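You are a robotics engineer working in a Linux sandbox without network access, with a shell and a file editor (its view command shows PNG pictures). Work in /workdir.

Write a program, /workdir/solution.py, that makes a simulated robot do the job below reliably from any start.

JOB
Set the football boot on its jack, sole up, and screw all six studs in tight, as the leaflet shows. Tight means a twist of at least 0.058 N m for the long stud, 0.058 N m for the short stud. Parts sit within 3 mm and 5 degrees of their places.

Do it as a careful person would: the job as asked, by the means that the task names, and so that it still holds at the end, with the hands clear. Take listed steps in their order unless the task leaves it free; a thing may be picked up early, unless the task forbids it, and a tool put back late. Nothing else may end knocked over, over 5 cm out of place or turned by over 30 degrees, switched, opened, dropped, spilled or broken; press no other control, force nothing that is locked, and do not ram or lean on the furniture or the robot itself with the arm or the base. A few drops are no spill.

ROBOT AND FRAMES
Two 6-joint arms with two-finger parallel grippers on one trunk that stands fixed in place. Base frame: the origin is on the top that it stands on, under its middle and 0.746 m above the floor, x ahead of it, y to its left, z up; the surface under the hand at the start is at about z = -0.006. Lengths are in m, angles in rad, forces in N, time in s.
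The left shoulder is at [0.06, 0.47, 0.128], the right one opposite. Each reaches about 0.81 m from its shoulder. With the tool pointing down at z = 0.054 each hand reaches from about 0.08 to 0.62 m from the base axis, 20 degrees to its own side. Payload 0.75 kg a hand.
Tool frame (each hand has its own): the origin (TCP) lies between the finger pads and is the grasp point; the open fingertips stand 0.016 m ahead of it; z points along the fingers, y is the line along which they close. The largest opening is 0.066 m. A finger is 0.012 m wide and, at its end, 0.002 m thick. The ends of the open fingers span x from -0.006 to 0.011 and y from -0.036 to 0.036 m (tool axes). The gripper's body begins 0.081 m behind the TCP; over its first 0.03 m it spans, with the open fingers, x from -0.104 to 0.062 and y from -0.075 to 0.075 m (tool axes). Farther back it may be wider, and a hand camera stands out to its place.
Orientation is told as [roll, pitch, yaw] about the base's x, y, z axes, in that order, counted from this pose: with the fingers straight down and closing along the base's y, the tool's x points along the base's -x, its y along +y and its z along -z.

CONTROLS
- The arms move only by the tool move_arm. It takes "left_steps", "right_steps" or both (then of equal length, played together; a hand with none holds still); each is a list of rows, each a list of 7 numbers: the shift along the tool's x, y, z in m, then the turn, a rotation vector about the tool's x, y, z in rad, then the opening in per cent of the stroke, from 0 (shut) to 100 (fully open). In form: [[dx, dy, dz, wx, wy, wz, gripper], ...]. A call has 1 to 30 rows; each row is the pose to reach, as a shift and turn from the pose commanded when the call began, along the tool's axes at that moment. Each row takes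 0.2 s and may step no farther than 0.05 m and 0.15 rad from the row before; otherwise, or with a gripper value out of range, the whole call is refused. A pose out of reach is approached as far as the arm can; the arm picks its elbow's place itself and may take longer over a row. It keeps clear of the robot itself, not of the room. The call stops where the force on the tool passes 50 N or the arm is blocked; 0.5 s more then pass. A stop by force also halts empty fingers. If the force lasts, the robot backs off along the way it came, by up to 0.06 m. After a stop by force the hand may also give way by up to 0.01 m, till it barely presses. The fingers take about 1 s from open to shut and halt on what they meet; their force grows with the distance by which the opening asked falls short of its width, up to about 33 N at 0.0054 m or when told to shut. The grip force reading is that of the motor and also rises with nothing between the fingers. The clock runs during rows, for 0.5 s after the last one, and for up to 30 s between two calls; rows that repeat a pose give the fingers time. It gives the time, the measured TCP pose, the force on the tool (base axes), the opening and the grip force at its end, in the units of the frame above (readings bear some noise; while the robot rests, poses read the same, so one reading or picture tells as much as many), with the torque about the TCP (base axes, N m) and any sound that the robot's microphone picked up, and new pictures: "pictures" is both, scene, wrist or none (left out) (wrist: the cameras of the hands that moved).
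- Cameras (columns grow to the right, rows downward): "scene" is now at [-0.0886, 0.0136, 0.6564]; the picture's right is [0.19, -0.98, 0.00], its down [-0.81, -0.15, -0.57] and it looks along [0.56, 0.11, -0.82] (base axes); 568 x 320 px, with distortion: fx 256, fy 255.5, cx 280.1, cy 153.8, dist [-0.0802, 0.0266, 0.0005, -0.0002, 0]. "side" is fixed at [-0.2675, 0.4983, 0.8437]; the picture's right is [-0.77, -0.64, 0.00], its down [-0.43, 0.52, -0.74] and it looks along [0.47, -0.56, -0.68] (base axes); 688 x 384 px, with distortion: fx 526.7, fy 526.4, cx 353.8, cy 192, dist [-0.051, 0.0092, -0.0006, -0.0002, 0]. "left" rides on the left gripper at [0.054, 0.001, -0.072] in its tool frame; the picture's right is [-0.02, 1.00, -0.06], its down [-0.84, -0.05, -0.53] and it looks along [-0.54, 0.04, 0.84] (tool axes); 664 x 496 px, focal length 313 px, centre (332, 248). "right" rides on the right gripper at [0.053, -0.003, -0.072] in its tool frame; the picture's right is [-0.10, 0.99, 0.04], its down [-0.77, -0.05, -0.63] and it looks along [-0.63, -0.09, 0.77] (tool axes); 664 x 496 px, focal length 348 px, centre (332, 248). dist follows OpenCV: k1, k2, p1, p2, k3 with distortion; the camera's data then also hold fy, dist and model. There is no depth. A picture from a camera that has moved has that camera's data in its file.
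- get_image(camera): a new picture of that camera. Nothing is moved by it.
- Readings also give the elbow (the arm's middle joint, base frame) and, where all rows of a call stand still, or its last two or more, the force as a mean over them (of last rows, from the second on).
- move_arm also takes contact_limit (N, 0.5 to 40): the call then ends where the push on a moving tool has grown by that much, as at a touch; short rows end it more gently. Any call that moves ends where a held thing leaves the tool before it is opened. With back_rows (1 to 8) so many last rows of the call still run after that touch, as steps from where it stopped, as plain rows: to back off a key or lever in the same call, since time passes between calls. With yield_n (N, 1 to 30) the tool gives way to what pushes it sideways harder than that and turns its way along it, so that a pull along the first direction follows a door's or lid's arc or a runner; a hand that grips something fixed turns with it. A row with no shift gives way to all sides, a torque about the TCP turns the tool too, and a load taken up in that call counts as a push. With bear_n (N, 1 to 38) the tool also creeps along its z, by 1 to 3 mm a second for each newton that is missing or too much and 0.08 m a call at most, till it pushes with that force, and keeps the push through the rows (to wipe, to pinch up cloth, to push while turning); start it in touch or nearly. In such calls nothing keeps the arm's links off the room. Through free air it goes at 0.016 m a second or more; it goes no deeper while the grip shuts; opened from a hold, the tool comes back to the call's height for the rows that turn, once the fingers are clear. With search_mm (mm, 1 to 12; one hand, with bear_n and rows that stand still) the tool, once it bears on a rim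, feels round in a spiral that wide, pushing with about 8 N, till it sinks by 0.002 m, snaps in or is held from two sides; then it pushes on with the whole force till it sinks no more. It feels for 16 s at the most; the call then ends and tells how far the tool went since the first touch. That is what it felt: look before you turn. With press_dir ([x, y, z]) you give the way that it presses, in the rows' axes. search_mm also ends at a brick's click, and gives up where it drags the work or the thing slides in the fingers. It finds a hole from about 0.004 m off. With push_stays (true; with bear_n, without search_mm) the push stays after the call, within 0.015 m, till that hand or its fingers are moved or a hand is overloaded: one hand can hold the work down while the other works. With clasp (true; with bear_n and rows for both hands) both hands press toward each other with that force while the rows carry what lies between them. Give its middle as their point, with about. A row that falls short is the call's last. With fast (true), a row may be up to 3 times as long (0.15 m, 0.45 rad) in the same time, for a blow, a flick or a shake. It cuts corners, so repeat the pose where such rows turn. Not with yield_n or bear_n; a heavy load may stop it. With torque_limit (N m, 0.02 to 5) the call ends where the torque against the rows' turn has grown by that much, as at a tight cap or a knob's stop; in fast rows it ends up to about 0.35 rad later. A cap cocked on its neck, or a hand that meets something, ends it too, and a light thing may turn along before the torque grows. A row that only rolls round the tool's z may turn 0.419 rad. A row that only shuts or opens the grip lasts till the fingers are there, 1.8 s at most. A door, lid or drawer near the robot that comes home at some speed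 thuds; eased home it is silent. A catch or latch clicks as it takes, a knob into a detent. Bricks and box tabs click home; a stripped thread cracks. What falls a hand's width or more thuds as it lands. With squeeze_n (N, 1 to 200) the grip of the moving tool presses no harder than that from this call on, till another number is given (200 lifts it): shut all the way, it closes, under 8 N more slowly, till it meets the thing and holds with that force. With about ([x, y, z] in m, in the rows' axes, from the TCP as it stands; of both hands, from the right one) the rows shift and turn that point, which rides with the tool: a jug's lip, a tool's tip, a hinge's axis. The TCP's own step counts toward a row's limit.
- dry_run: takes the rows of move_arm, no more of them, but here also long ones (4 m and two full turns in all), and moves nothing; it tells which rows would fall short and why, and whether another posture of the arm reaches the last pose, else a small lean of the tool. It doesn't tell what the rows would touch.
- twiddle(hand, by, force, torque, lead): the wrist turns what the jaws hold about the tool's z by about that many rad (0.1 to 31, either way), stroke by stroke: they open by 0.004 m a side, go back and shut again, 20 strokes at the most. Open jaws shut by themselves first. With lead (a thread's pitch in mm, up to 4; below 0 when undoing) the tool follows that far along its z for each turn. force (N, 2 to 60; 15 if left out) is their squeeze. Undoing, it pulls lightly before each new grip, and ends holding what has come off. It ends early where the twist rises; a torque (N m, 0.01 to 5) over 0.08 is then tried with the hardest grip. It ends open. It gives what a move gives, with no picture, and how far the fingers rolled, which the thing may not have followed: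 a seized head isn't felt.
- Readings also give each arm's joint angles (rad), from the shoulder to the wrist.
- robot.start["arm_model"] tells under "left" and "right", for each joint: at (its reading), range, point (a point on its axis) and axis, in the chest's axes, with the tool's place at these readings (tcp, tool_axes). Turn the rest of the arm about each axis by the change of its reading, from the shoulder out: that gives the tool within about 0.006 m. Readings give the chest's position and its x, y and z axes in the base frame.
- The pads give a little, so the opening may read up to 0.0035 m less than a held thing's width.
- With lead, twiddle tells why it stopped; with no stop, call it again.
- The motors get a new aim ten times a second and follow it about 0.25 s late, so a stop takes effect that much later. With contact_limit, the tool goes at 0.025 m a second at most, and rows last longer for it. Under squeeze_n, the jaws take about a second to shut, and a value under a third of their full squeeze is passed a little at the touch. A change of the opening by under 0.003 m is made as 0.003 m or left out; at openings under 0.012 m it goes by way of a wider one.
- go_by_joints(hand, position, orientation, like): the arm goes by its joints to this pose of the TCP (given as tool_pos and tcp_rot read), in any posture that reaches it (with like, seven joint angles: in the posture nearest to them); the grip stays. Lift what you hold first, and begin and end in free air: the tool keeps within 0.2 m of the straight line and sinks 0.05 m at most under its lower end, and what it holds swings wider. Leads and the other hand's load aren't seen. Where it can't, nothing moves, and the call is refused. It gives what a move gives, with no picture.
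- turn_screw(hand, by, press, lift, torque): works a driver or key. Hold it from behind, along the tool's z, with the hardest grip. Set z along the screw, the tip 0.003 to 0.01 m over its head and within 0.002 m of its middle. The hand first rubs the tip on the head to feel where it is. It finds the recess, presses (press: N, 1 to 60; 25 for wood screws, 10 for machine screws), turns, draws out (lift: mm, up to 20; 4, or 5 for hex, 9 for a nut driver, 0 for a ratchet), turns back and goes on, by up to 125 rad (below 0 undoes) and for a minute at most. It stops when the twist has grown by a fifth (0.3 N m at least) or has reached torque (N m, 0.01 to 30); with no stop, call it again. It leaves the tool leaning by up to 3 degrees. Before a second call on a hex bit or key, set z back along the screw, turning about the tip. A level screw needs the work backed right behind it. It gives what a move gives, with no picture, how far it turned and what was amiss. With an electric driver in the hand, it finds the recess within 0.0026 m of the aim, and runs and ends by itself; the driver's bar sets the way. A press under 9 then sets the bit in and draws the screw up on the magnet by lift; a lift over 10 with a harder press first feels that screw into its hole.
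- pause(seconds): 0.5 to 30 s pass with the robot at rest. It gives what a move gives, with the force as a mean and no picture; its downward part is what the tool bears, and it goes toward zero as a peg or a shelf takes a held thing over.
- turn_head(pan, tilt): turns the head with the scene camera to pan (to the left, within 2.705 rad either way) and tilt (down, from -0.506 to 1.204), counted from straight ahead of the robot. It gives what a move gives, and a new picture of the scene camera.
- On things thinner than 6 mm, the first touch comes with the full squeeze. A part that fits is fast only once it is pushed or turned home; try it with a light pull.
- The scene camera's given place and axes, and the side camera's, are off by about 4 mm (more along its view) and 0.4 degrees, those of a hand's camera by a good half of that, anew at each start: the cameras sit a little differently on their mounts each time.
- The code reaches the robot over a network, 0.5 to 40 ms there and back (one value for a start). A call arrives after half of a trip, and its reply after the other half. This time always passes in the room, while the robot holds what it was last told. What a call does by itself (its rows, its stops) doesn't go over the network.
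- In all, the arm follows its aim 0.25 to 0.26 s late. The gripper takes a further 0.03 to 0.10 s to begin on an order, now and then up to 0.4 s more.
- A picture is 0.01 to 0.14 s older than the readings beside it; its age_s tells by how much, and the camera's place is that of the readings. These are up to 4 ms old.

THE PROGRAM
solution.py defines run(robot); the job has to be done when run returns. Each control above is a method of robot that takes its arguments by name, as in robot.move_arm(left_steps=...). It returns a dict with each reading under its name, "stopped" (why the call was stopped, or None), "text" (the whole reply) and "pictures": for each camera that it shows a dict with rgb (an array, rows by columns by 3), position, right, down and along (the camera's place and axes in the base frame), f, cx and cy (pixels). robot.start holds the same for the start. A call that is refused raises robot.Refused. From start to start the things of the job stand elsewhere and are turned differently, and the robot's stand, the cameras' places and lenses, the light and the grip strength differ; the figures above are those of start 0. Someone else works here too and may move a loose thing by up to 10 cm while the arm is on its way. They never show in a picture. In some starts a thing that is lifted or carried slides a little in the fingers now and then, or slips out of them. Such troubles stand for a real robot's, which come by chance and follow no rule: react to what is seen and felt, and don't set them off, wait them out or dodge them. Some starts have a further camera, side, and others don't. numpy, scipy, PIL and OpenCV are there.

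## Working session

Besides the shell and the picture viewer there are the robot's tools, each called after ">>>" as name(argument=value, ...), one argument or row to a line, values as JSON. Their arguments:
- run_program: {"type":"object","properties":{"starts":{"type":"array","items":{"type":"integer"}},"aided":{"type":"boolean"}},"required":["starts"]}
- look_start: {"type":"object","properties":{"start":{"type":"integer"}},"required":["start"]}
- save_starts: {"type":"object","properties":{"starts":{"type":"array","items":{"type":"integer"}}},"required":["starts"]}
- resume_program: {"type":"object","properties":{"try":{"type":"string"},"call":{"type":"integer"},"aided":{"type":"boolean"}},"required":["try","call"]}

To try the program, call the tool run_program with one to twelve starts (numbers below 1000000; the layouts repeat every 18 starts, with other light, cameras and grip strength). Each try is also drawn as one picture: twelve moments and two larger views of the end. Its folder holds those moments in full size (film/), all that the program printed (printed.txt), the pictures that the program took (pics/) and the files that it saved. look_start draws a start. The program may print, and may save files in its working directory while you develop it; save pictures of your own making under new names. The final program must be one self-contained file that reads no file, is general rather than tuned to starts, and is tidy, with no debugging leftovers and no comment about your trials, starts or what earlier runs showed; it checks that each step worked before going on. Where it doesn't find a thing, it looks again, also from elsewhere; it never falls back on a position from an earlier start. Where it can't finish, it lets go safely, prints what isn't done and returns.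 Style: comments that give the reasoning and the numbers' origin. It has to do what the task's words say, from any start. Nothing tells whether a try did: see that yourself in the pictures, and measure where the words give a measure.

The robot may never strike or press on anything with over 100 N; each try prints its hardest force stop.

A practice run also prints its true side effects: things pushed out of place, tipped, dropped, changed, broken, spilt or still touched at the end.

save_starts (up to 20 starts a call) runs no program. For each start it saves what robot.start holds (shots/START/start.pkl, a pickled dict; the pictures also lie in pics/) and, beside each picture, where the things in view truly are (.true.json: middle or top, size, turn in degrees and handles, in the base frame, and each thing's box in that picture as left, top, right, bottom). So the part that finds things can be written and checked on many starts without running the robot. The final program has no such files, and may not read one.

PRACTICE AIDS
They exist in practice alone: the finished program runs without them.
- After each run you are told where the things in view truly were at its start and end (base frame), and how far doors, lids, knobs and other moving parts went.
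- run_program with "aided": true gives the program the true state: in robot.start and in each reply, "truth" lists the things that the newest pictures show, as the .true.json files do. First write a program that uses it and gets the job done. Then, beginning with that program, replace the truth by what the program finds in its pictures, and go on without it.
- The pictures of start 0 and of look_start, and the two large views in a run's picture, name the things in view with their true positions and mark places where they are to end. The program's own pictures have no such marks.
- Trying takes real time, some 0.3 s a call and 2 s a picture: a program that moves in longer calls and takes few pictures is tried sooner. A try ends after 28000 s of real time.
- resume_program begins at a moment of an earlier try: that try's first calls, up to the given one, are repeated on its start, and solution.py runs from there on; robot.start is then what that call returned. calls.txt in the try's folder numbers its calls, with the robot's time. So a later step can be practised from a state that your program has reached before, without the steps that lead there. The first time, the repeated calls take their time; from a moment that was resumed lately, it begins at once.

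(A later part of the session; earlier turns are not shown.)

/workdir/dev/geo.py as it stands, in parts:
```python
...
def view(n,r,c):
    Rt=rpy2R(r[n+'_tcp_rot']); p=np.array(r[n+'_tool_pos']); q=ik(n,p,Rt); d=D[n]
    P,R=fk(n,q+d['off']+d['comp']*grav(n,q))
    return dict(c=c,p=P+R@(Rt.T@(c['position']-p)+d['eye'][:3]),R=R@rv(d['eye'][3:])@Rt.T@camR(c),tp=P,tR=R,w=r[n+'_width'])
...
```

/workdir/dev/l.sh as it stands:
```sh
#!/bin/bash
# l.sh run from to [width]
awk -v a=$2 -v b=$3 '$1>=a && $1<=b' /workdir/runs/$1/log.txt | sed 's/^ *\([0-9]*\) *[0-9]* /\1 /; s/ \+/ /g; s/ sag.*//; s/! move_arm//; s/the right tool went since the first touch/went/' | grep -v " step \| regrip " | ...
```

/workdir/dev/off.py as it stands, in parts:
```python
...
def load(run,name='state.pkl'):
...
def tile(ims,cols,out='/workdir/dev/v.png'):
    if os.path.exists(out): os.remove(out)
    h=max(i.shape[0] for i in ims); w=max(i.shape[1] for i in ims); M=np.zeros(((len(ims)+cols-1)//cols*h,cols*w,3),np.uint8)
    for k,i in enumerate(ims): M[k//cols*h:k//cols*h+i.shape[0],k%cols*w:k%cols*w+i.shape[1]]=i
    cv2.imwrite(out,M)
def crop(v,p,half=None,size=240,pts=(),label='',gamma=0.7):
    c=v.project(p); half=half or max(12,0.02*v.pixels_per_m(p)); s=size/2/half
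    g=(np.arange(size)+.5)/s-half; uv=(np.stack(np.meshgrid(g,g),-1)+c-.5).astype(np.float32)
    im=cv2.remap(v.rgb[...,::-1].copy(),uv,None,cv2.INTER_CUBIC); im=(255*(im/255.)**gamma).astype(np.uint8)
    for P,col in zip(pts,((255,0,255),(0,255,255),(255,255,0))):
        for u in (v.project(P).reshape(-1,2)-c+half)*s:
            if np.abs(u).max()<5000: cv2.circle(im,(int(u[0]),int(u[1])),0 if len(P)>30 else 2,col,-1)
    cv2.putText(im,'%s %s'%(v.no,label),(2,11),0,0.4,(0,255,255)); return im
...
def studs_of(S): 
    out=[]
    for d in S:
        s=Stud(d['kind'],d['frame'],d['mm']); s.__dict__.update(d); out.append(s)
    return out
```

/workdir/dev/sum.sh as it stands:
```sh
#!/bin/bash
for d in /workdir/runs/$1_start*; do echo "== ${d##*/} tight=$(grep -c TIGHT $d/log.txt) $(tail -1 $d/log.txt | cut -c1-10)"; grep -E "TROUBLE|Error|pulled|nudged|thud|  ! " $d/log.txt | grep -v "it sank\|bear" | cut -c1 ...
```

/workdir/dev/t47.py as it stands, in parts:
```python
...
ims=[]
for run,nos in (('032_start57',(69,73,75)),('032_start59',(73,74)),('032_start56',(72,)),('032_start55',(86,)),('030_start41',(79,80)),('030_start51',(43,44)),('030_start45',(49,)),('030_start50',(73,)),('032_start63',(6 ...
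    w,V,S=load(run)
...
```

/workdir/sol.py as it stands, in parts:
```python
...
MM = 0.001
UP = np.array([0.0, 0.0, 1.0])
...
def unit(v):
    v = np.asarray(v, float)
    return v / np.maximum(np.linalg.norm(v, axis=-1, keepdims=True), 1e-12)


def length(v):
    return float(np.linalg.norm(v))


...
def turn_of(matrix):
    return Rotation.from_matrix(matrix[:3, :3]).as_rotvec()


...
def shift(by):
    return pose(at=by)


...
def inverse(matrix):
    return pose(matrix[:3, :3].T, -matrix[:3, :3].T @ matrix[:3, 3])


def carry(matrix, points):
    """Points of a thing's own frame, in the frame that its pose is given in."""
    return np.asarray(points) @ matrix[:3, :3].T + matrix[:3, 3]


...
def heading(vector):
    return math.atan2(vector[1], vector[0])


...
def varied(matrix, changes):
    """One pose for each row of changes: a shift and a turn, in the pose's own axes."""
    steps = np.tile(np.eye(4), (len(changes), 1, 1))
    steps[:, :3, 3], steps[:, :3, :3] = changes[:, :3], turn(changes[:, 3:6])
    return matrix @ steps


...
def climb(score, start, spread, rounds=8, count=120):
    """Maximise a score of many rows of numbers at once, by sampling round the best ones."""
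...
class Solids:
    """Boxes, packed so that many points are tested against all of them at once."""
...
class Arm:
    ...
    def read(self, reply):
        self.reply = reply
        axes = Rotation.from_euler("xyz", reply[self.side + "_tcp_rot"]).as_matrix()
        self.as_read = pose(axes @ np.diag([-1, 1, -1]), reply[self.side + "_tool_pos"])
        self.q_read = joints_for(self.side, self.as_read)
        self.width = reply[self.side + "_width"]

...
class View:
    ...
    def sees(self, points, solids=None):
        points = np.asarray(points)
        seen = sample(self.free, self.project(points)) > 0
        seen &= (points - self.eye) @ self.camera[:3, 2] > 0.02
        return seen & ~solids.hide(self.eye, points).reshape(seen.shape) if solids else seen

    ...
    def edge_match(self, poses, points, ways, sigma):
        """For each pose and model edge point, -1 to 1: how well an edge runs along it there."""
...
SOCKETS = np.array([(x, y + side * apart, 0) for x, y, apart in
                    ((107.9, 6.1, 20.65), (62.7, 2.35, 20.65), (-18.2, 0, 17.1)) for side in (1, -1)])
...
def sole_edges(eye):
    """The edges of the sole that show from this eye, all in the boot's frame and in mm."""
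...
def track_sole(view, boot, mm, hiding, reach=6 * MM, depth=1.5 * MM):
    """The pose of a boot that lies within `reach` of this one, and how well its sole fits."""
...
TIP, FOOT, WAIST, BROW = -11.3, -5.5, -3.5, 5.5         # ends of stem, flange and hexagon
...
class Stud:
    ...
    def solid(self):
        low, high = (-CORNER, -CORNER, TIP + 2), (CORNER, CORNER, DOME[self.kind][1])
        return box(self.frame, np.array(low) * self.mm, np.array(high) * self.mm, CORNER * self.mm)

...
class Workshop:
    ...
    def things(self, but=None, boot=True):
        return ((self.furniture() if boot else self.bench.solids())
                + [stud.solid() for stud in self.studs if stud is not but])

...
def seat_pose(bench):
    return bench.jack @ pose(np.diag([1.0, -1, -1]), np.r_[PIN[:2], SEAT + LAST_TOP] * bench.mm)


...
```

>>> run_program(
  starts=[52,57,58,59,61,62,64,65,66,67,68,69],
  aided=true,
)

```text
start 52: the program ran to its end; ended at 1289 s after 789 calls; force stops 0; side effects: none; picture: runs/034_start52/film.png
truly, at the start (base frame, m): football boot middle [0.265, 0.266, 0.036], turned -132.0 degrees; long stud middle [0.223, 0.044, 0.005], turned -34.0 degrees; long stud middle [0.171, -0.087, 0.005], turned 53.0 degrees; short stud middle [0.434, -0.138, 0.005], turned -119.0 degrees; short stud middle [0.276, 0.085, 0.014], turned 164.0 degrees; short stud middle [0.421, 0.127, 0.005], turned -69.0 degrees; short stud middle [0.33, -0.224, 0.005], turned 38.0 degrees; leaflet middle [0.605, 0.098, 0.13], turned -87.0 degrees
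truly, at the end (base frame, m): football boot middle [0.291, 0.079, 0.066], turned -88.0 degrees; long stud middle [0.309, 0.142, 0.111], turned -36.0 degrees; long stud middle [0.276, 0.141, 0.111], turned 26.0 degrees; short stud middle [0.312, 0.021, 0.108], turned -120.0 degrees; short stud middle [0.313, 0.065, 0.109], turned 4.0 degrees; short stud middle [0.274, 0.063, 0.109], turned 100.0 degrees; short stud middle [0.272, 0.02, 0.108], turned 156.0 degrees
Done: the boot sits on its jack and all six studs are tight.

start 57: the program ran to its end; ended at 1337 s after 840 calls; force stops 0; side effects: none; picture: runs/034_start57/film.png
truly, at the start (base frame, m): football boot middle [0.241, 0.068, 0.035], turned -172.0 degrees; long stud middle [0.208, -0.017, 0.004], turned 18.0 degrees; long stud middle [0.294, -0.23, 0.004], turned 125.0 degrees; short stud middle [0.348, -0.079, 0.004], turned -94.0 degrees; short stud middle [0.35, -0.211, 0.004], turned -153.0 degrees; short stud middle [0.343, -0.126, 0.004], turned -113.0 degrees; short stud middle [0.125, -0.242, 0.004], turned 139.0 degrees; leaflet middle [0.551, -0.174, 0.129], turned -99.0 degrees
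truly, at the end (base frame, m): football boot middle [0.262, -0.094, 0.065], turned -106.0 degrees; long stud middle [0.299, -0.04, 0.11], turned 54.0 degrees; long stud middle [0.267, -0.031, 0.11], turned -86.0 degrees; short stud middle [0.241, -0.104, 0.107], turned -106.0 degrees; short stud middle [0.226, -0.145, 0.107], turned -105.0 degrees; short stud middle [0.279, -0.115, 0.107], turned 152.0 degrees; short stud middle [0.264, -0.155, 0.107], turned 46.0 degrees; leaflet middle [0.551, -0.174, 0.129], turned -99.0 degrees
Done: the boot sits on its jack and all six studs are tight.

start 58: the program ran to its end; ended at 1431 s after 882 calls; force stops 0; side effects: none; picture: runs/034_start58/film.png
truly, at the start (base frame, m): football boot middle [0.157, 0.244, 0.038], turned -111.0 degrees; long stud middle [0.294, 0.054, 0.004], turned 89.0 degrees; long stud middle [0.34, -0.04, 0.004], turned -82.0 degrees; short stud middle [0.153, 0.032, 0.004], turned 70.0 degrees; short stud middle [0.384, -0.156, 0.004], turned -48.0 degrees; short stud middle [0.298, 0.141, 0.004], turned -5.0 degrees; short stud middle [0.253, -0.081, 0.004], turned -77.0 degrees; leaflet middle [0.503, 0.044, 0.129], turned -76.0 degrees
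truly, at the end (base frame, m): football boot middle [0.227, 0.027, 0.069], turned -83.0 degrees; long stud middle [0.206, 0.09, 0.117], turned 45.0 degrees; long stud middle [0.241, 0.095, 0.117], turned 18.0 degrees; short stud middle [0.255, -0.032, 0.114], turned 50.0 degrees; short stud middle [0.213, -0.037, 0.114], turned 73.0 degrees; short stud middle [0.211, 0.009, 0.114], turned -148.0 degrees; short stud middle [0.252, 0.014, 0.114], turned 24.0 degrees
Done: the boot sits on its jack and all six studs are tight.

start 59: the program ran to its end; ended at 1137 s after 658 calls; force stops 0; side effects: stud was turned back after it was tightened; picture: runs/034_start59/film.png
truly, at the start (base frame, m): football boot middle [0.266, 0.287, 0.04], turned -173.0 degrees; long stud middle [0.381, 0.026, 0.007], turned 169.0 degrees; long stud middle [0.19, 0.123, 0.017], turned 10.0 degrees; short stud middle [0.126, -0.032, 0.007], turned 146.0 degrees; short stud middle [0.265, 0.103, 0.017], turned 157.0 degrees; short stud middle [0.16, -0.157, 0.007], turned -97.0 degrees; short stud middle [0.208, 0.093, 0.017], turned -9.0 degrees; leaflet middle [0.537, 0.082, 0.132], turned -80.0 degrees
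truly, at the end (base frame, m): football boot middle [0.28, 0.134, 0.055], turned 53.0 degrees; long stud middle [0.364, -0.039, 0.007], turned -60.0 degrees; long stud middle [0.115, 0.261, 0.007], turned -179.0 degrees; short stud middle [0.302, 0.198, 0.013], turned -91.0 degrees; short stud middle [0.311, 0.135, 0.012], turned -138.0 degrees; short stud middle [0.336, 0.173, 0.01], turned 51.0 degrees; short stud middle [0.277, 0.16, 0.011], turned -93.0 degrees
Not done, because the boot is no longer where it was seen: the boot is not on its jack, and 3 studs are not tight.

start 61: the program ran to its end; ended at 1345 s after 834 calls; force stops 0; side effects: none; picture: runs/034_start61/film.png
truly, at the start (base frame, m): football boot middle [0.287, 0.248, 0.032], turned -110.0 degrees; long stud middle [0.265, -0.012, 0.001], turned -67.0 degrees; long stud middle [0.237, 0.04, 0.001], turned 105.0 degrees; short stud middle [0.224, -0.047, 0.001], turned -122.0 degrees; short stud middle [0.47, -0.179, 0.001], turned 62.0 degrees; short stud middle [0.286, 0.102, 0.01], turned 49.0 degrees; short stud middle [0.483, -0.114, 0.001], turned -61.0 degrees; leaflet middle [0.612, 0.174, 0.126], turned -80.0 degrees
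truly, at the end (base frame, m): football boot middle [0.318, 0.059, 0.061], turned -83.0 degrees; long stud middle [0.299, 0.118, 0.105], turned -26.0 degrees; long stud middle [0.331, 0.121, 0.105], turned -142.0 degrees; short stud middle [0.302, 0.042, 0.102], turned -39.0 degrees; short stud middle [0.304, -0.001, 0.102], turned 80.0 degrees; short stud middle [0.341, 0.046, 0.103], turned 142.0 degrees; short stud middle [0.342, 0.004, 0.102], turned 41.0 degrees
Done: the boot sits on its jack and all six studs are tight.

start 62: the program ran to its end; ended at 197 s after 82 calls; force stops 0; side effects: stud is still touched; picture: runs/034_start62/film.png
truly, at the start (base frame, m): football boot middle [0.276, 0.222, 0.037], turned -154.0 degrees; long stud middle [0.194, -0.173, 0.005], turned 167.0 degrees; long stud middle [0.287, -0.052, 0.015], turned -51.0 degrees; short stud middle [0.308, -0.163, 0.005], turned 40.0 degrees; short stud middle [0.368, -0.079, 0.005], turned 149.0 degrees; short stud middle [0.229, 0.08, 0.005], turned 148.0 degrees; short stud middle [0.291, -0.323, 0.005], turned 81.0 degrees; leaflet middle [0.532, -0.184, 0.131], turned -98.0 degrees
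truly, at the end (base frame, m): football boot middle [0.276, 0.222, 0.037], turned -154.0 degrees; long stud middle [0.194, -0.173, 0.005], turned 167.0 degrees; long stud middle [0.285, -0.052, 0.035], turned 36.0 degrees; short stud middle [0.338, -0.16, 0.005], turned 53.0 degrees; short stud middle [0.368, -0.079, 0.005], turned 149.0 degrees; short stud middle [0.229, 0.08, 0.005], turned 148.0 degrees; short stud middle [0.291, -0.323, 0.005], turned 81.0 degrees; leaflet middle [0.532, -0.184, 0.131], turned -98.0 degrees
Not done, because there is no free place to lay a stud: the boot is not on its jack, and 6 studs are not tight.
The right hand is not clear, because there is no free place to lay a stud.
The left hand is not clear, because there is no free place to lay a stud.

start 64: the program ran to its end; ended at 944 s after 530 calls; force stops 3, the hardest at 57 N; side effects: none; picture: runs/034_start64/film.png
truly, at the start (base frame, m): football boot middle [0.219, 0.255, 0.033], turned -104.0 degrees; long stud middle [0.378, -0.231, 0.001], turned 82.0 degrees; long stud middle [0.285, -0.225, 0.001], turned 105.0 degrees; short stud middle [0.405, 0.096, 0.001], turned -136.0 degrees; short stud middle [0.398, -0.055, 0.001], turned -13.0 degrees; short stud middle [0.281, 0.055, 0.01], turned -9.0 degrees; short stud middle [0.207, -0.093, 0.001], turned -161.0 degrees; leaflet middle [0.581, 0.027, 0.126], turned -90.0 degrees
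truly, at the end (base frame, m): football boot middle [0.258, -0.09, 0.028], turned 63.0 degrees; long stud middle [0.378, -0.231, 0.001], turned 82.0 degrees; long stud middle [0.285, -0.225, 0.001], turned 105.0 degrees; short stud middle [0.293, -0.091, 0.066], turned 108.0 degrees; short stud middle [0.385, -0.067, 0.001], turned -111.0 degrees; short stud middle [0.307, -0.098, 0.028], turned -101.0 degrees; short stud middle [0.329, -0.058, 0.025], turned -104.0 degrees
Not done, because the boot lies where the fingers cannot get round it: the boot is not on its jack, and 3 studs are not tight.

start 65: the program ran to its end; ended at 1340 s after 812 calls; force stops 0; side effects: none; picture: runs/034_start65/film.png
truly, at the start (base frame, m): football boot middle [0.359, 0.169, 0.03], turned 176.0 degrees; long stud middle [0.336, -0.126, -0.001], turned 157.0 degrees; long stud middle [0.253, -0.013, 0.008], turned 175.0 degrees; short stud middle [0.357, -0.234, -0.001], turned 121.0 degrees; short stud middle [0.155, 0.024, -0.001], turned 52.0 degrees; short stud middle [0.247, -0.091, 0.008], turned -151.0 degrees; short stud middle [0.106, -0.209, -0.001], turned -177.0 degrees; leaflet middle [0.522, -0.101, 0.124], turned -100.0 degrees
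truly, at the end (base frame, m): football boot middle [0.254, -0.022, 0.06], turned -99.0 degrees; long stud middle [0.284, 0.036, 0.105], turned -50.0 degrees; long stud middle [0.252, 0.041, 0.105], turned -63.0 degrees; short stud middle [0.263, -0.082, 0.102], turned 79.0 degrees; short stud middle [0.224, -0.076, 0.102], turned -74.0 degrees; short stud middle [0.234, -0.034, 0.102], turned -110.0 degrees; short stud middle [0.273, -0.04, 0.102], turned -71.0 degrees
Done: the boot sits on its jack and all six studs are tight.

start 66: the program ran to its end; ended at 1295 s after 809 calls; force stops 0; side effects: none; picture: runs/034_start66/film.png
truly, at the start (base frame, m): football boot middle [0.208, 0.14, 0.034], turned -138.0 degrees; long stud middle [0.213, -0.08, 0.002], turned 7.0 degrees; long stud middle [0.369, -0.038, 0.002], turned 11.0 degrees; short stud middle [0.281, -0.045, 0.011], turned -5.0 degrees; short stud middle [0.27, 0.007, 0.011], turned -135.0 degrees; short stud middle [0.38, -0.176, 0.002], turned -93.0 degrees; short stud middle [0.188, -0.14, 0.002], turned -96.0 degrees; leaflet middle [0.529, 0.082, 0.127], turned -71.0 degrees
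truly, at the end (base frame, m): football boot middle [0.264, -0.014, 0.064], turned -83.0 degrees; long stud middle [0.276, 0.051, 0.11], turned 135.0 degrees; long stud middle [0.243, 0.047, 0.109], turned -167.0 degrees; short stud middle [0.287, -0.027, 0.107], turned -12.0 degrees; short stud middle [0.25, -0.076, 0.107], turned 105.0 degrees; short stud middle [0.248, -0.032, 0.107], turned 132.0 degrees; short stud middle [0.29, -0.071, 0.107], turned -118.0 degrees
Done: the boot sits on its jack and all six studs are tight.

start 67: the program ran to its end; ended at 1320 s after 829 calls; force stops 0; side effects: none; picture: runs/034_start67/film.png
truly, at the start (base frame, m): football boot middle [0.363, 0.159, 0.034], turned -167.0 degrees; long stud middle [0.28, 0.068, 0.002], turned -93.0 degrees; long stud middle [0.175, 0.052, 0.002], turned -126.0 degrees; short stud middle [0.333, -0.101, 0.002], turned 142.0 degrees; short stud middle [0.117, -0.195, 0.002], turned -161.0 degrees; short stud middle [0.396, -0.045, 0.002], turned -58.0 degrees; short stud middle [0.388, 0.037, 0.002], turned -30.0 degrees; leaflet middle [0.537, -0.117, 0.128], turned -99.0 degrees
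truly, at the end (base frame, m): football boot middle [0.254, -0.033, 0.065], turned -106.0 degrees; long stud middle [0.259, 0.031, 0.11], turned 17.0 degrees; long stud middle [0.291, 0.022, 0.11], turned 12.0 degrees; short stud middle [0.272, -0.054, 0.108], turned 148.0 degrees; short stud middle [0.256, -0.095, 0.108], turned 139.0 degrees; short stud middle [0.218, -0.084, 0.108], turned 165.0 degrees; short stud middle [0.233, -0.043, 0.108], turned 180.0 degrees
Done: the boot sits on its jack and all six studs are tight.

start 68: the program ran to its end; ended at 1386 s after 853 calls; force stops 0; side effects: none; picture: runs/034_start68/film.png
truly, at the start (base frame, m): football boot middle [0.236, 0.244, 0.035], turned 175.0 degrees; long stud middle [0.315, -0.022, 0.003], turned 5.0 degrees; long stud middle [0.193, -0.117, 0.003], turned 5.0 degrees; short stud middle [0.254, -0.109, 0.003], turned -33.0 degrees; short stud middle [0.373, -0.169, 0.003], turned -127.0 degrees; short stud middle [0.172, -0.008, 0.003], turned 128.0 degrees; short stud middle [0.288, 0.115, 0.003], turned -117.0 degrees; leaflet middle [0.524, -0.055, 0.128], turned -95.0 degrees
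truly, at the end (base frame, m): football boot middle [0.239, -0.001, 0.066], turned -97.0 degrees; long stud middle [0.234, 0.064, 0.113], turned 118.0 degrees; long stud middle [0.268, 0.06, 0.113], turned 123.0 degrees; short stud middle [0.25, -0.064, 0.11], turned -96.0 degrees; short stud middle [0.209, -0.059, 0.11], turned 140.0 degrees; short stud middle [0.259, -0.02, 0.11], turned -94.0 degrees; short stud middle [0.218, -0.014, 0.11], turned -89.0 degrees
Done: the boot sits on its jack and all six studs are tight.

start 69: the program ran to its end; ended at 1331 s after 826 calls; force stops 0; side effects: none; picture: runs/034_start69/film.png
truly, at the start (base frame, m): football boot middle [0.155, 0.234, 0.038], turned -175.0 degrees; long stud middle [0.184, -0.168, 0.006], turned -51.0 degrees; long stud middle [0.414, -0.069, 0.006], turned 37.0 degrees; short stud middle [0.228, -0.29, 0.006], turned 100.0 degrees; short stud middle [0.269, 0.0, 0.016], turned -180.0 degrees; short stud middle [0.336, 0.09, 0.006], turned -157.0 degrees; short stud middle [0.221, -0.112, 0.006], turned 48.0 degrees; leaflet middle [0.532, 0.055, 0.131], turned -84.0 degrees
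truly, at the end (base frame, m): football boot middle [0.247, 0.025, 0.069], turned -83.0 degrees; long stud middle [0.226, 0.086, 0.115], turned 73.0 degrees; long stud middle [0.26, 0.091, 0.115], turned 138.0 degrees; short stud middle [0.231, 0.007, 0.113], turned 83.0 degrees; short stud middle [0.271, 0.012, 0.113], turned -61.0 degrees; short stud middle [0.233, -0.038, 0.112], turned 47.0 degrees; short stud middle [0.274, -0.033, 0.112], turned 63.0 degrees
Done: the boot sits on its jack and all six studs are tight.
```

```bash
cd /workdir
dev/sum.sh 034 130 7; grep -c searched runs/034_*/log.txt | sed 's/.*start//; s/.log.txt//' | tr '\n' ' '
```

```text
== 034_start52 tight=6  788 1191 
 688 1045 TROUBLE the long stud sits badly in the fingers
== 034_start57 tight=6  839 1235 
== 034_start58 tight=6  881 1314 
 116  250 TROUBLE the fingers did not close on the long stud
 124  269 nudged left [29.11 24.43  0.  ] [-1.94 -0.36 -1.08] [-0.  0. -1.] est y93 t89 | truth ('long ', [0.316, 0.072, 0.004], 6
 379  646 TROUBLE the fingers have no hold on the standing stud
 644  976 pulled 5.337 5.492 [3.06 0.98 7.43] w15.9 g33 F[ -1.3 -13.1  -1.2] T[ 0.11 -0.08  0.  ]  sag[ -1. -34.  12.   1.   1.  -
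 658  994    ! move_arm ['heard: thud'] ('right', [0.2381, 0.0795, 0.1241], [1.492, 0.656, 0.0, 1.124, -0.798, 1.229, -1.611])
 665 1005 TROUBLE the long stud has fallen out of its socket
 694 1049 pulled 0.343 2.800 [-1.82 -0.81  2.51] w13.8 g33 F[ 5.1 -4.8 -8.7] T[ 0.01 -0.12 -0.06]  sag[ 1. -2.  6. -5. -3.  2.]
== 034_start59 tight=3  657 1067 
 486  791 pulled 8.611 9.420 [-5.87  3.84  7.41] w13.9 g33 F[-0.3 -0.5 -5. ] T[ 0.05 -0.12  0.05]  sag[ -6. -27.  13.   4.   1.  -
 608  950 pulled 2.607 5.886 [-1.09  3.24  5.11] w15.8 g33 F[ 3.5  0.6 -6.7] T[ 0.03 -0.12  0.1 ]  sag[ -5. -26.  16.   2.   4.   
 611  956 TROUBLE the sole is not to be seen where it should be
 614  970    ! move_arm ['stopped in row 4 (right hand): the arm was blocked (hand on something outside); the commanded pose is no
 614  970 TROUBLE the right arm was stopped in row 4 (right hand): the arm was blocked (hand on something outside); the commanded 
 618  982    ! move_arm ['stopped in row 4 (right hand): the held thing left the tool; the commanded pose is now the measured one'
 618  982 TROUBLE the right arm was stopped in row 4 (right hand): the held thing left the tool; the commanded pose is now the mea
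== 034_start61 tight=6  833 1270 
== 034_start62 tight=0   82  183 
  53  142 nudged right [38.  0.  0.] [-2.04  2.04  0.49] [-0.07  0.04 -1.  ] est y39 t89 | truth ('short', [0.338, -0.16, 0.005], 
  69  165 TROUBLE there is no free place to lay a stud
  70  166 TROUBLE there is no free place to lay a stud
  71  167 TROUBLE there is no free place to lay a stud
  72  168 TROUBLE there is no free place to lay a stud
  73  170 TROUBLE there is no free place to lay a stud
  74  171 TROUBLE there is no free place to lay a stud
== 034_start64 tight=3  529  895 
 475  732 pulled 4.367 6.050 [-0.76  3.49  5.21] w13.6 g33 F[ 0.  -1.6 -6.1] T[-0.11 -0.25  0.01]  sag[ -4. -19.   9.   4.   7.   
 478  739 TROUBLE the sole is not to be seen where it should be
 500  797    ! move_arm ['stopped in row 6 (right hand): the force on the tool passed its limit at 57 N (the readings are from aft
 500  797 TROUBLE the right arm was stopped in row 6 (right hand): the force on the tool passed its limit at 57 N (the readings ar
 504  811 TROUBLE the boot is no longer where it was seen
 508  827 TROUBLE the boot is no longer where it was seen
 517  857    ! move_arm ['stopped in row 6 (right hand): the force on the tool passed its limit at 56 N (the readings are from aft
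== 034_start65 tight=6  811 1211 
 117  248 nudged right [-35.71 -13.     0.  ] [ 3.52 -0.02  1.72] [-0.27  0.74 -0.61] est y-151 t89 | truth ('short', [0.228, -0.0
 126  267 nudged right [-37.42  -6.6    0.  ] [15.85 -3.09  6.23] [-0.26  0.72 -0.65] est y161 t89 | truth ('short', [0.22, -0.1, 
== 034_start66 tight=6  808 1194 
 163  361 TROUBLE a short stud no longer lies as it was seen
 399  651 pulled 7.023 7.022 [-2.51  3.92  5.45] w15.2 g33 F[-0.4 -0.9 -4.9] T[ 0.13 -0.05  0.06]  sag[ -4. -15.  -8.  -6.  12.   
== 034_start67 tight=6  828 1230 
== 034_start68 tight=6  852 1284 
== 034_start69 tight=6  825 1228 
  61  160 nudged right [-37.42  -6.6    0.  ] [ 1.41 -0.53  0.18] [-0.01  0.01 -1.  ] est y46 t89 | truth ('short', [0.189, -0.118
52:1 57:1 58:1 59:1 61:1 62:0 64:1 65:1 66:1 67:1 68:1 69:1 
```

```bash
cd /workdir && dev/l.sh 034_start59 598 611; dev/l.sh 034_start64 464 478; dev/l.sh 034_start58 634 665; dev/l.sh 034_start58 365 381
```

```text
602 down [ 0.28 -0.29 0.21] [-0.68 0.78 -1.27] w15.8 g33 F[3. 0.2 4.5] T[-0.09 0.01 0.15]
604 in hand 81 0.479 0.485 [ 0.1 0.43 -0.78] est y-146 t0 | truth ('short', [0.25, 0.016, 0.121], -57.0, 0)
604 so 0.513 0.513 [-0.01 0.12 -0. ] [-0.05 -0. -0.01]
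604 socket 81 0.605 [ 1.59 -0.05 0.23]
604 caught? [ 1.55 0.56 -2.36] [0.66 0.04 2.8 ]
608 in hand 82 0.476 0.477 [ 0.09 -0.11 0.81] est y-146 t2 | truth ('short', [0.249, 0.019, 0.126], -58.0, 2)
608 so 0.476 0.492 [ 0.04 -0.09 0. ] [-0. -0. -0.01]
608 socket 82 0.512 [-0.96 4.87 -1.22]
608 pulled 2.607 5.886 [-1.09 3.24 5.11] w15.8 g33 F[ 3.5 0.6 -6.7] T[ 0.03 -0.12 0.1 ]
611 in hand 83 0.474 0.481 [ 0.25 0.18 -1.18] est y-134 t0 | truth ('short', [0.265, -0.001, 0.144], -46.0, 2)
611 so 0.474 0.475 [ 0.27 0.14 -0.01] [-0. 0. -0.09]
611 socket 83 0.228 [ 0.31 7.99 -1.68]
611 TROUBLE the sole is not to be seen where it should be
464 in hand 56 0.539 0.548 [-0.38 0.06 0.71] est y-135 t0 | truth ('short', [0.317, -0.043, 0.141], -46.0, 1)
464 so 0.539 0.556 [-0.37 0.07 -0. ] [ 0. -0. 0.03]
464 socket 56 0.601 [ 1.24 -0.06 1.69]
469 down [-0.09 -0.58 0.23] [ 0.14 -0.26 -3.96] w13.8 g33 F[ 1.1 -0.9 3. ] T[-0.13 -0.05 0.07]
471 in hand 57 0.401 0.455 [-0.34 -0.78 -2.43] est y-119 t0 | truth ('short', [0.304, -0.024, 0.112], -90.0, 1)
471 so 0.401 0.410 [-0.35 -0.85 -0. ] [0. 0. 0.56]
471 socket 57 0.575 [ 1.33 0.12 -0.19]
471 caught? [ 1.96 0.2 -2.87] [ 0.36 -0.19 3.46]
475 in hand 58 0.452 0.486 [ 0.74 0.26 -1.83] est y-126 t0 | truth ('short', [0.304, -0.021, 0.117], -95.0, 2)
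475 so 0.452 0.447 [ 0.78 0.19 -0. ] [ 0. 0. -0.1]
475 socket 58 0.452 [1.72 2.13 0.11]
475 pulled 4.367 6.050 [-0.76 3.49 5.21] w13.6 g33 F[ 0. -1.6 -6.1] T[-0.11 -0.25 0.01]
478 in hand 59 0.431 0.469 [-0.66 -0.01 -1.85] est y-112 t0 | truth ('short', [0.318, -0.046, 0.135], -83.0, 4)
478 so 0.431 0.458 [-0.74 -0.2 -0. ] [-0. -0. 0.01]
478 socket 59 0.098 [-3.98 1.29 -3.42]
478 TROUBLE the sole is not to be seen where it should be
640 down [ 0.23 -0.03 -0.39] [-0.24 -0.87 -1.02] w15.9 g33 F[-1.4 1.4 3.6] T[-0.12 0.04 -0.06]
642 in hand 85 0.427 0.430 [0.45 0.16 0.59] est y165 t0 | truth ('long ', [0.243, 0.092, 0.122], -165.0, 5)
642 so 0.427 0.430 [0.45 0.15 0.01] [0. 0. 1.]
642 socket 85 0.707 [ 0.91 0.65 -2.77]
642 caught? [-0.47 -2.38 0.45] [-1.1 2.13 -0.58]
644 in hand 86 0.419 0.441 [0.48 0.17 0.58] est y165 t0 | truth ('long ', [0.245, 0.093, 0.13], -165.0, 4)
644 so 0.419 0.439 [0.44 0.22 0.01] [ 0. 0. -0.]
644 socket 86 0.677 [ 0.78 0.58 -2.47]
644 pulled 5.337 5.492 [3.06 0.98 7.43] w15.9 g33 F[ -1.3 -13.1 -1.2] T[ 0.11 -0.08 0. ]
647 in hand 87 0.411 0.396 [-0.45 -0.99 0.39] est y-179 t0 | truth ('long ', [0.217, 0.08, 0.148], -151.0, 4)
647 so 0.449 0.449 [-0.67 -1.16 0.01] [-0.03 0.06 0.08]
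647 socket 87 0.734 [-0.69 -0.82 0.66]
655 down [ 0.38 -0.19 -0.21] [ 0.15 1.13 -2.57] w15.9 g32 F[0.5 1.9 5.6] T[-0.15 0.04 -0.09]
657 in hand 88 0.431 0.440 [-0.22 0.51 0.39] est y165 t0 | truth ('long ', [0.24, 0.093, 0.122], -166.0, 8)
657 so 0.431 0.438 [-0.2 0.53 -0. ] [ 0. -0. -0.07]
657 socket 88 0.735 [ 1.67 1.39 -3.11]
657 caught? [ 1.12 -0.45 0.54] [ 1.04 0.79 -0.19]
658  ['heard: thud'] ('right', [0.2381, 0.0795, 0.1241], [1.492, 0.656, 0.0, 1.124, -0.798, 1.229, -1.611])
659 checkpoint 659 started
665 socket 89 0.648 [ 0.34 0.91 -2.94]
665 socket 90 0.758 [ 0.37 2.58 -3.17]
665 TROUBLE the long stud has fallen out of its socket
665 plan left 4 slant 55.000
379 TROUBLE the fingers have no hold on the standing stud
379 checkpoint 379 started
```

```bash
cd /workdir
sed -n '/^def sole_edges/,/^def fit_held_sole/p' src/50_boot.py; sed -n '/^def find_sole/,$p' src/50_boot.py | head -30
```

```text
def sole_edges(eye):
    """The edges of the sole that show from this eye, all in the boot's frame and in mm."""
    points, ways = outline(SOLE, 2)
    facing = np.sum(np.cross(ways, UP) * unit(eye - points), 1) > 0.05
    rings = [outline(socket + ring(radius), spacing) for socket in SOCKETS
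             for radius, spacing in ((INSERT, 1), (BOSS, 4))]
    return joined([(points, ways), (points[facing] + (WELT - 2) * UP, ways[facing])] + rings)


def track_sole(view, boot, mm, hiding, reach=6 * MM, depth=1.5 * MM):
    """The pose of a boot that lies within `reach` of this one, and how well its sole fits."""
    points, ways = sole_edges(carry(inverse(boot), view.eye) / mm)
    seen = view.sees(carry(boot, points * mm), hiding)
    if seen.sum() < 20:
        return boot, 0.0
    middle = points[seen].mean(0) * mm
    frame, edges = boot @ shift(middle), (points[seen] * mm - middle, ways[seen])
    # The unknowns: two shifts in the sole's plane, one along the line of sight, and the heading.
    changes = np.eye(6)[[0, 1, 2, 5]]
    changes[2, :3] = unit(carry(inverse(frame), view.eye))

    def score(rows, sigma=2.0):
        return view.edge_match(varied(frame, rows @ changes), *edges, sigma).mean(1)

    steps = np.arange(-reach, 1.01 * reach, MM)
    rows = grid(steps, steps, [0], [-0.03, 0, 0.03]).reshape(-1, 4)
    best, _ = climb(score, rows[np.argmax(score(rows))], [0.5 * MM, 0.5 * MM, depth, 0.012], 6, 80)
    best, fit = climb(lambda rows: score(rows, 1.0), best, [0.2 * MM, 0.2 * MM, depth / 2, 0.004], 6, 80)
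    return varied(frame, best[None] @ changes)[0] @ shift(-middle), fit


def fit_held_sole(view, held, mm):
def find_sole(view, expected, mm, reach, lean=0.3):
    """The boot's pose from four or more of its sockets, or None.

    `lean` is how far, in rad, it may be expected to be tilted from the expected pose.
    """
    boot = match_sole(view, expected, mm, reach)
    return None if boot is None else refine_sole(view, boot, expected, mm, lean)


def refine_sole(view, boot, expected, mm, lean):
    edges, places, pixels = outline(ring(INSERT * mm), 0.6 * MM), [], []
    for socket in SOCKETS * mm:
        frame = boot @ shift(socket)
        if view.sees(carry(frame, edges[0])).mean() > 0.8:
            pixel, fit = find_shape(view, frame, edges, 1 + 2.5 * MM * view.pixels_per_m(frame[:3, 3]))
            if fit > 0.42:
                places.append(socket)
                pixels.append(pixel)
    if len(places) < 4:
        return None

    def misses(change):
        trial = varied(boot, change[None])[0]
        tilt = np.cross(trial[:3, 2], expected[:3, 2])
        return np.r_[(view.project(carry(trial, places)) - pixels).ravel() / 0.4, tilt / lean]

    result = least_squares(misses, np.zeros(6), loss="soft_l1", x_scale=[MM] * 3 + [0.01] * 3)
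    return varied(boot, result.x[None])[0]
```

```bash
cd /workdir/dev && cat > t54.py <<'E'
from off import *
import time
def loose_sole(view, boot, mm, hiding, about):
    points, ways = sole_edges(carry(inverse(boot), view.eye) / mm)
    seen = view.sees(carry(boot, points * mm), hiding)
    frame, edges = boot @ shift(about), (points[seen] * mm - about, ways[seen])
    spread = np.array([1.5*MM,1.5*MM,1.5*MM,.025,.025,.02])
    def close_in(best):
        for sigma, share in ((4, 1), (2, 0.4), (1, 0.15)):
            best, fit = climb(lambda rows: view.edge_match(varied(frame, rows), *edges, sigma).mean(1), best, share * spread, 10, 150)
        return best, fit
    best,fit=max((close_in(np.zeros(6)) for _ in range(3)),key=itemgetter(1))
    return varied(frame,best[None])[0]@shift(-about),fit
ims=[]
for run in ('034_start59','034_start64','034_start58','034_start66','032_start57','032_start60','032_start55','032_start59','030_start36','030_start50','030_start41'):
    w,V,S=load(run); mm=w.bench.mm
    for v in V:
        if not any(x[0]=='pulled' for x in v.note): continue
        u=V[v.no-1]; o=[]
        for x in (u,v):
            s=studs_of([y for nn in x.note for y in nn if isinstance(y,dict)][:1])[0]
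            w.studs=studs_of(x.studs); hid=Solids(w.things(boot=False)+[s.solid()])
            k=np.argmin(np.linalg.norm(carry(x.boot,SOCKETS*mm)-s.place,axis=1))
            b0,f0=track_sole(x,x.boot,mm,hid)
            t=time.time()
            b,f=max((loose_sole(x,g,mm,hid,SOCKETS[k]*mm) for g in (b0,shift((x.tool-u.tool)[:3,3])@x.boot)),key=itemgetter(1))
            o.append((carry(b,SOCKETS[k]*mm),s.place,f0,f,turn_of(inverse(x.boot)@b),carry(b,SOCKETS[k]*mm)-carry(s.frame,TIP*mm*UP)))
            if run in('034_start59','034_start64'): ims.append(crop(x,s.place,150,size=280,pts=[carry(b,sole_edges(carry(inverse(b),x.eye)/mm)[0]*mm)],label=run[9:]))
        a,b=o; sight=unit(a[0]-u.eye)
        print(run[2:],v.no,'fit %.2f>%.2f %.2f>%.2f'%(a[2],a[3],b[2],b[3]),'tilt',a[4][:2],b[4][:2],'miss',a[5]*1e3,'mouth %.1f parted %.1f tool %.1f'%tuple(length(np.cross(d,sight))*1e3 for d in(b[0]-a[0],b[0]-b[1]-a[0]+a[1],(v.tool-u.tool)[:3,3])))
tile(ims,4)
E
python3 t54.py
```

```text
4_start59 72 fit 0.62>0.72 0.69>0.72 tilt [ 0.02 -0.01] [-0.   -0.01] miss [ 1.56 -0.48  1.28] mouth 0.7 parted 8.5 tool 9.4
4_start59 82 fit 0.61>0.64 0.51>0.63 tilt [-0.01 -0.01] [-0.    0.03] miss [ 0.05 -0.07  1.81] mouth 5.4 parted 0.8 tool 5.9
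4_start64 58 fit 0.58>0.63 0.45>0.61 tilt [-0.03  0.  ] [-0.07  0.03] miss [0.59 0.14 2.03] mouth 5.6 parted 0.9 tool 6.0
4_start58 86 fit 0.71>0.72 0.68>0.69 tilt [-0.01 -0.03] [-0.02 -0.04] miss [-1.16  2.41  0.23] mouth 0.3 parted 5.6 tool 5.5
4_start58 94 fit 0.65>0.77 0.69>0.76 tilt [-0.05 -0.  ] [-0.05 -0.02] miss [7.08 1.98 4.19] mouth 2.6 parted 0.4 tool 2.8
4_start66 56 fit 0.60>0.61 0.60>0.61 tilt [-0.   -0.01] [-0.01 -0.01] miss [ 2.31  0.1  -0.22] mouth 0.3 parted 7.0 tool 7.0
2_start57 74 fit 0.66>0.72 0.64>0.71 tilt [-0.04  0.01] [-0.02  0.  ] miss [ 1.93 -0.5  -4.84] mouth 2.2 parted 1.4 tool 3.0
2_start60 89 fit 0.62>0.73 0.60>0.72 tilt [-0.05  0.  ] [-0.04 -0.01] miss [-2.46 -0.69 -2.79] mouth 1.4 parted 0.3 tool 1.7
2_start55 94 fit 0.55>0.57 0.52>0.54 tilt [-0.02  0.  ] [-0.03  0.01] miss [-0.39  1.46 -2.04] mouth 1.1 parted 5.4 tool 4.6
2_start59 75 fit 0.70>0.71 0.71>0.71 tilt [0.   0.01] [ 0.01 -0.01] miss [-1.99 -1.25  1.48] mouth 1.0 parted 1.8 tool 1.2
2_start59 87 fit 0.60>0.62 0.58>0.62 tilt [0.01 0.  ] [0. 0.] miss [-3.2   2.62 -1.46] mouth 0.6 parted 3.2 tool 3.8
0_start36 67 fit 0.59>0.61 0.54>0.59 tilt [-0.03 -0.01] [-0.02 -0.02] miss [-0.43 -0.22 -2.16] mouth 1.3 parted 0.3 tool 1.7
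0_start50 96 fit 0.50>0.67 0.54>0.67 tilt [0.03 0.04] [0.03 0.05] miss [-2.5  0.7 -0.3] mouth 2.5 parted 0.1 tool 2.2
0_start50 106 fit 0.57>0.57 0.49>0.60 tilt [-0.01  0.01] [0.03 0.1 ] miss [-1.34 -0.19 -1.38] mouth 2.2 parted 1.8 tool 2.3
0_start50 128 fit 0.53>0.57 0.52>0.55 tilt [ 0.01 -0.01] [ 0.07 -0.01] miss [-2.5   1.89 -0.86] mouth 2.4 parted 5.6 tool 2.7
0_start50 131 fit 0.55>0.56 0.45>0.55 tilt [-0. -0.] [-0. -0.] miss [ 1.31  0.72 -2.23] mouth 2.1 parted 1.0 tool 2.4
0_start41 78 fit 0.54>0.64 0.55>0.65 tilt [-0.   -0.02] [ 0.   -0.02] miss [-3.1   0.84 -0.71] mouth 0.5 parted 2.6 tool 2.9
0_start41 95 fit 0.75>0.76 0.74>0.75 tilt [0.02 0.01] [ 0.02 -0.01] miss [-1.36 -2.12 -3.51] mouth 0.8 parted 2.3 tool 1.9
```

View /workdir/dev/v.png

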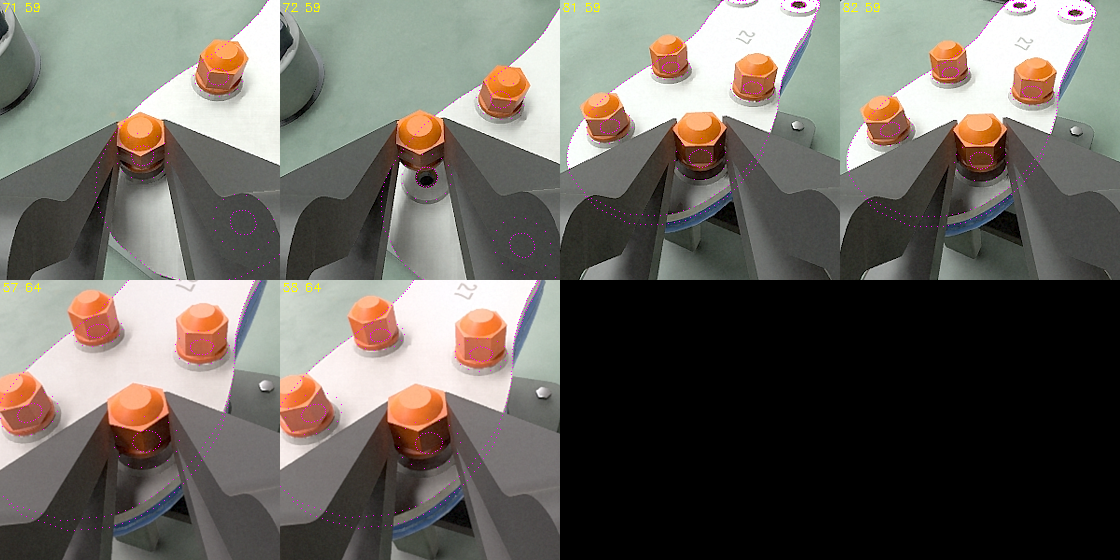

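```bash
cd /workdir
cd dev && cat > t55.py <<'E'
from off import *
import glob
exec(open('t54.py').read().split('ims=[]')[0])
for d in sorted(glob.glob('/workdir/runs/03[24]_start*')):
    if open(d+'/log.txt').read().count('TIGHT')<6: continue
    w,V,S=load(d.split('/')[-1]); mm=w.bench.mm; seat=seat_pose(w.bench); o=d[-9:]+' jack %.1f'%math.degrees(heading(seat[:3,0]))
    vs=[v for v in V if any(x[0]=='seated' for x in v.note)]
    for v in (vs[0],vs[-1]):
        w.studs=studs_of(v.studs); hid=Solids(w.things(boot=False))
        b,f=loose_sole(v,track_sole(v,seat,mm,hid)[0],mm,hid,np.array([47,5,0])*mm); off=inverse(seat)@b; c=np.array([47.3,5.5,40])*mm
        t=[t for t in v.truth if 'boot' in t['name']][0]
        o+=' | %s %s true %s y%d t%d'%(np.round((carry(off,c)-c)*1e3,1),np.round(np.degrees(turn_of(off)),1),(np.array(t['centre'])*1e3).astype(int),t['yaw'],t['tilt'])
    print(' '.join(o.split()))
E
python3 t55.py
```

```text
2_start53 jack -98.2 | [ 0.1 -1.4 -0.8] [ 0. -0.2 -0.1] true [243 15 64] y-98 t0 | [-0.7 4.2 -0.4] [-3.3 -0.7 2. ] true [242 16 64] y-100 t0
2_start54 jack -75.4 | [ 0.1 -0.1 -0.1] [ 0.1 -0.4 0.6] true [264 -15 65] y-77 t0 | [-0.6 0.3 -0.7] [ 0.8 -0.9 1.2] true [263 -15 65] y-78 t0
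2_start55 jack -89.2 | [-0.2 0.1 0.5] [ 1.3 -0.1 0.5] true [328 41 58] y-90 t0 | [-0.3 3.6 0.1] [-3.1 -0.8 1.4] true [328 41 58] y-91 t0
2_start56 jack -102.3 | [ 0.4 1.4 -1.4] [-0. -0.1 1.2] true [246 3 65] y-104 t0 | [-0. 1.8 -0.8] [-0.4 -0.6 1.1] true [246 4 65] y-104 t0
2_start59 jack -80.5 | [0.8 0.7 0.1] [0.3 0.2 0.8] true [222 73 72] y-82 t0 | [ 0.6 2.3 -0.3] [-1.2 -0.3 1.7] true [221 74 72] y-83 t0
2_start60 jack -95.3 | [-0. -0.4 0.1] [ 0.8 -0.2 -0.2] true [276 44 58] y-95 t0 | [-0.2 2.8 0.2] [-1.3 -0.8 1.4] true [274 44 58] y-97 t0
2_start63 jack -75.2 | [0.1 0.5 0.3] [ 0.2 0.4 -0.1] true [275 -23 69] y-76 t0 | [0.6 2.5 0.2] [-1.4 -0.2 1.5] true [273 -23 69] y-77 t0
4_start52 jack -85.4 | [ 0. -1.9 -0.3] [ 0.1 -0. -0.7] true [293 79 66] y-85 t0 | [-0.4 0.9 -0.5] [-0.9 -0.6 1.6] true [291 79 66] y-88 t0
4_start57 jack -103.9 | [-0.7 -2.2 0.2] [0.4 0.1 0.1] true [263 -94 65] y-104 t0 | [-0.6 0.5 0.3] [-1.8 0.1 1.8] true [262 -94 65] y-106 t0
4_start58 jack -80.7 | [ 0.1 -1. -0.5] [ 0. -0.1 -0.1] true [229 27 69] y-81 t0 | [-0. 1.5 -0.4] [-1.1 -0.8 1.2] true [227 27 69] y-83 t0
4_start61 jack -81.8 | [-0.3 -0.8 -1. ] [ 0.4 -0.1 -0.9] true [319 59 61] y-81 t0 | [-0.5 2.1 -1.2] [-1.4 -0.1 1.4] true [318 59 61] y-83 t0
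4_start65 jack -97.6 | [-0.7 -2. 0.2] [0.5 0.4 0.6] true [255 -22 60] y-98 t0 | [-0.8 2.9 -0.1] [-1.8 -0.2 1.6] true [254 -22 60] y-99 t0
4_start66 jack -80.5 | [-0.5 -2.2 -0.8] [ 0.6 0.1 -0.1] true [265 -14 64] y-81 t0 | [-0.2 2.2 0.1] [-0.9 -0.5 1.7] true [264 -14 64] y-83 t0
4_start67 jack -103.8 | [-1.2 -1.2 -0.2] [ 0.4 0. -0. ] true [256 -33 65] y-104 t0 | [0. 3.2 0.3] [-1.5 -0.4 1.5] true [254 -33 65] y-106 t0
4_start68 jack -95.8 | [-0.5 -2. 0.7] [-0.5 0.2 0.1] true [240 -1 66] y-95 t0 | [ 0.6 3. -1.4] [-1.4 -0.4 1.5] true [239 -1 66] y-97 t0
4_start69 jack -82.0 | [-0.1 -0.1 0. ] [ 0. -0.1 -0.1] true [249 25 69] y-81 t0 | [-0.3 0.9 0. ] [ 0.7 -0.5 1.4] true [247 25 69] y-83 t0
```

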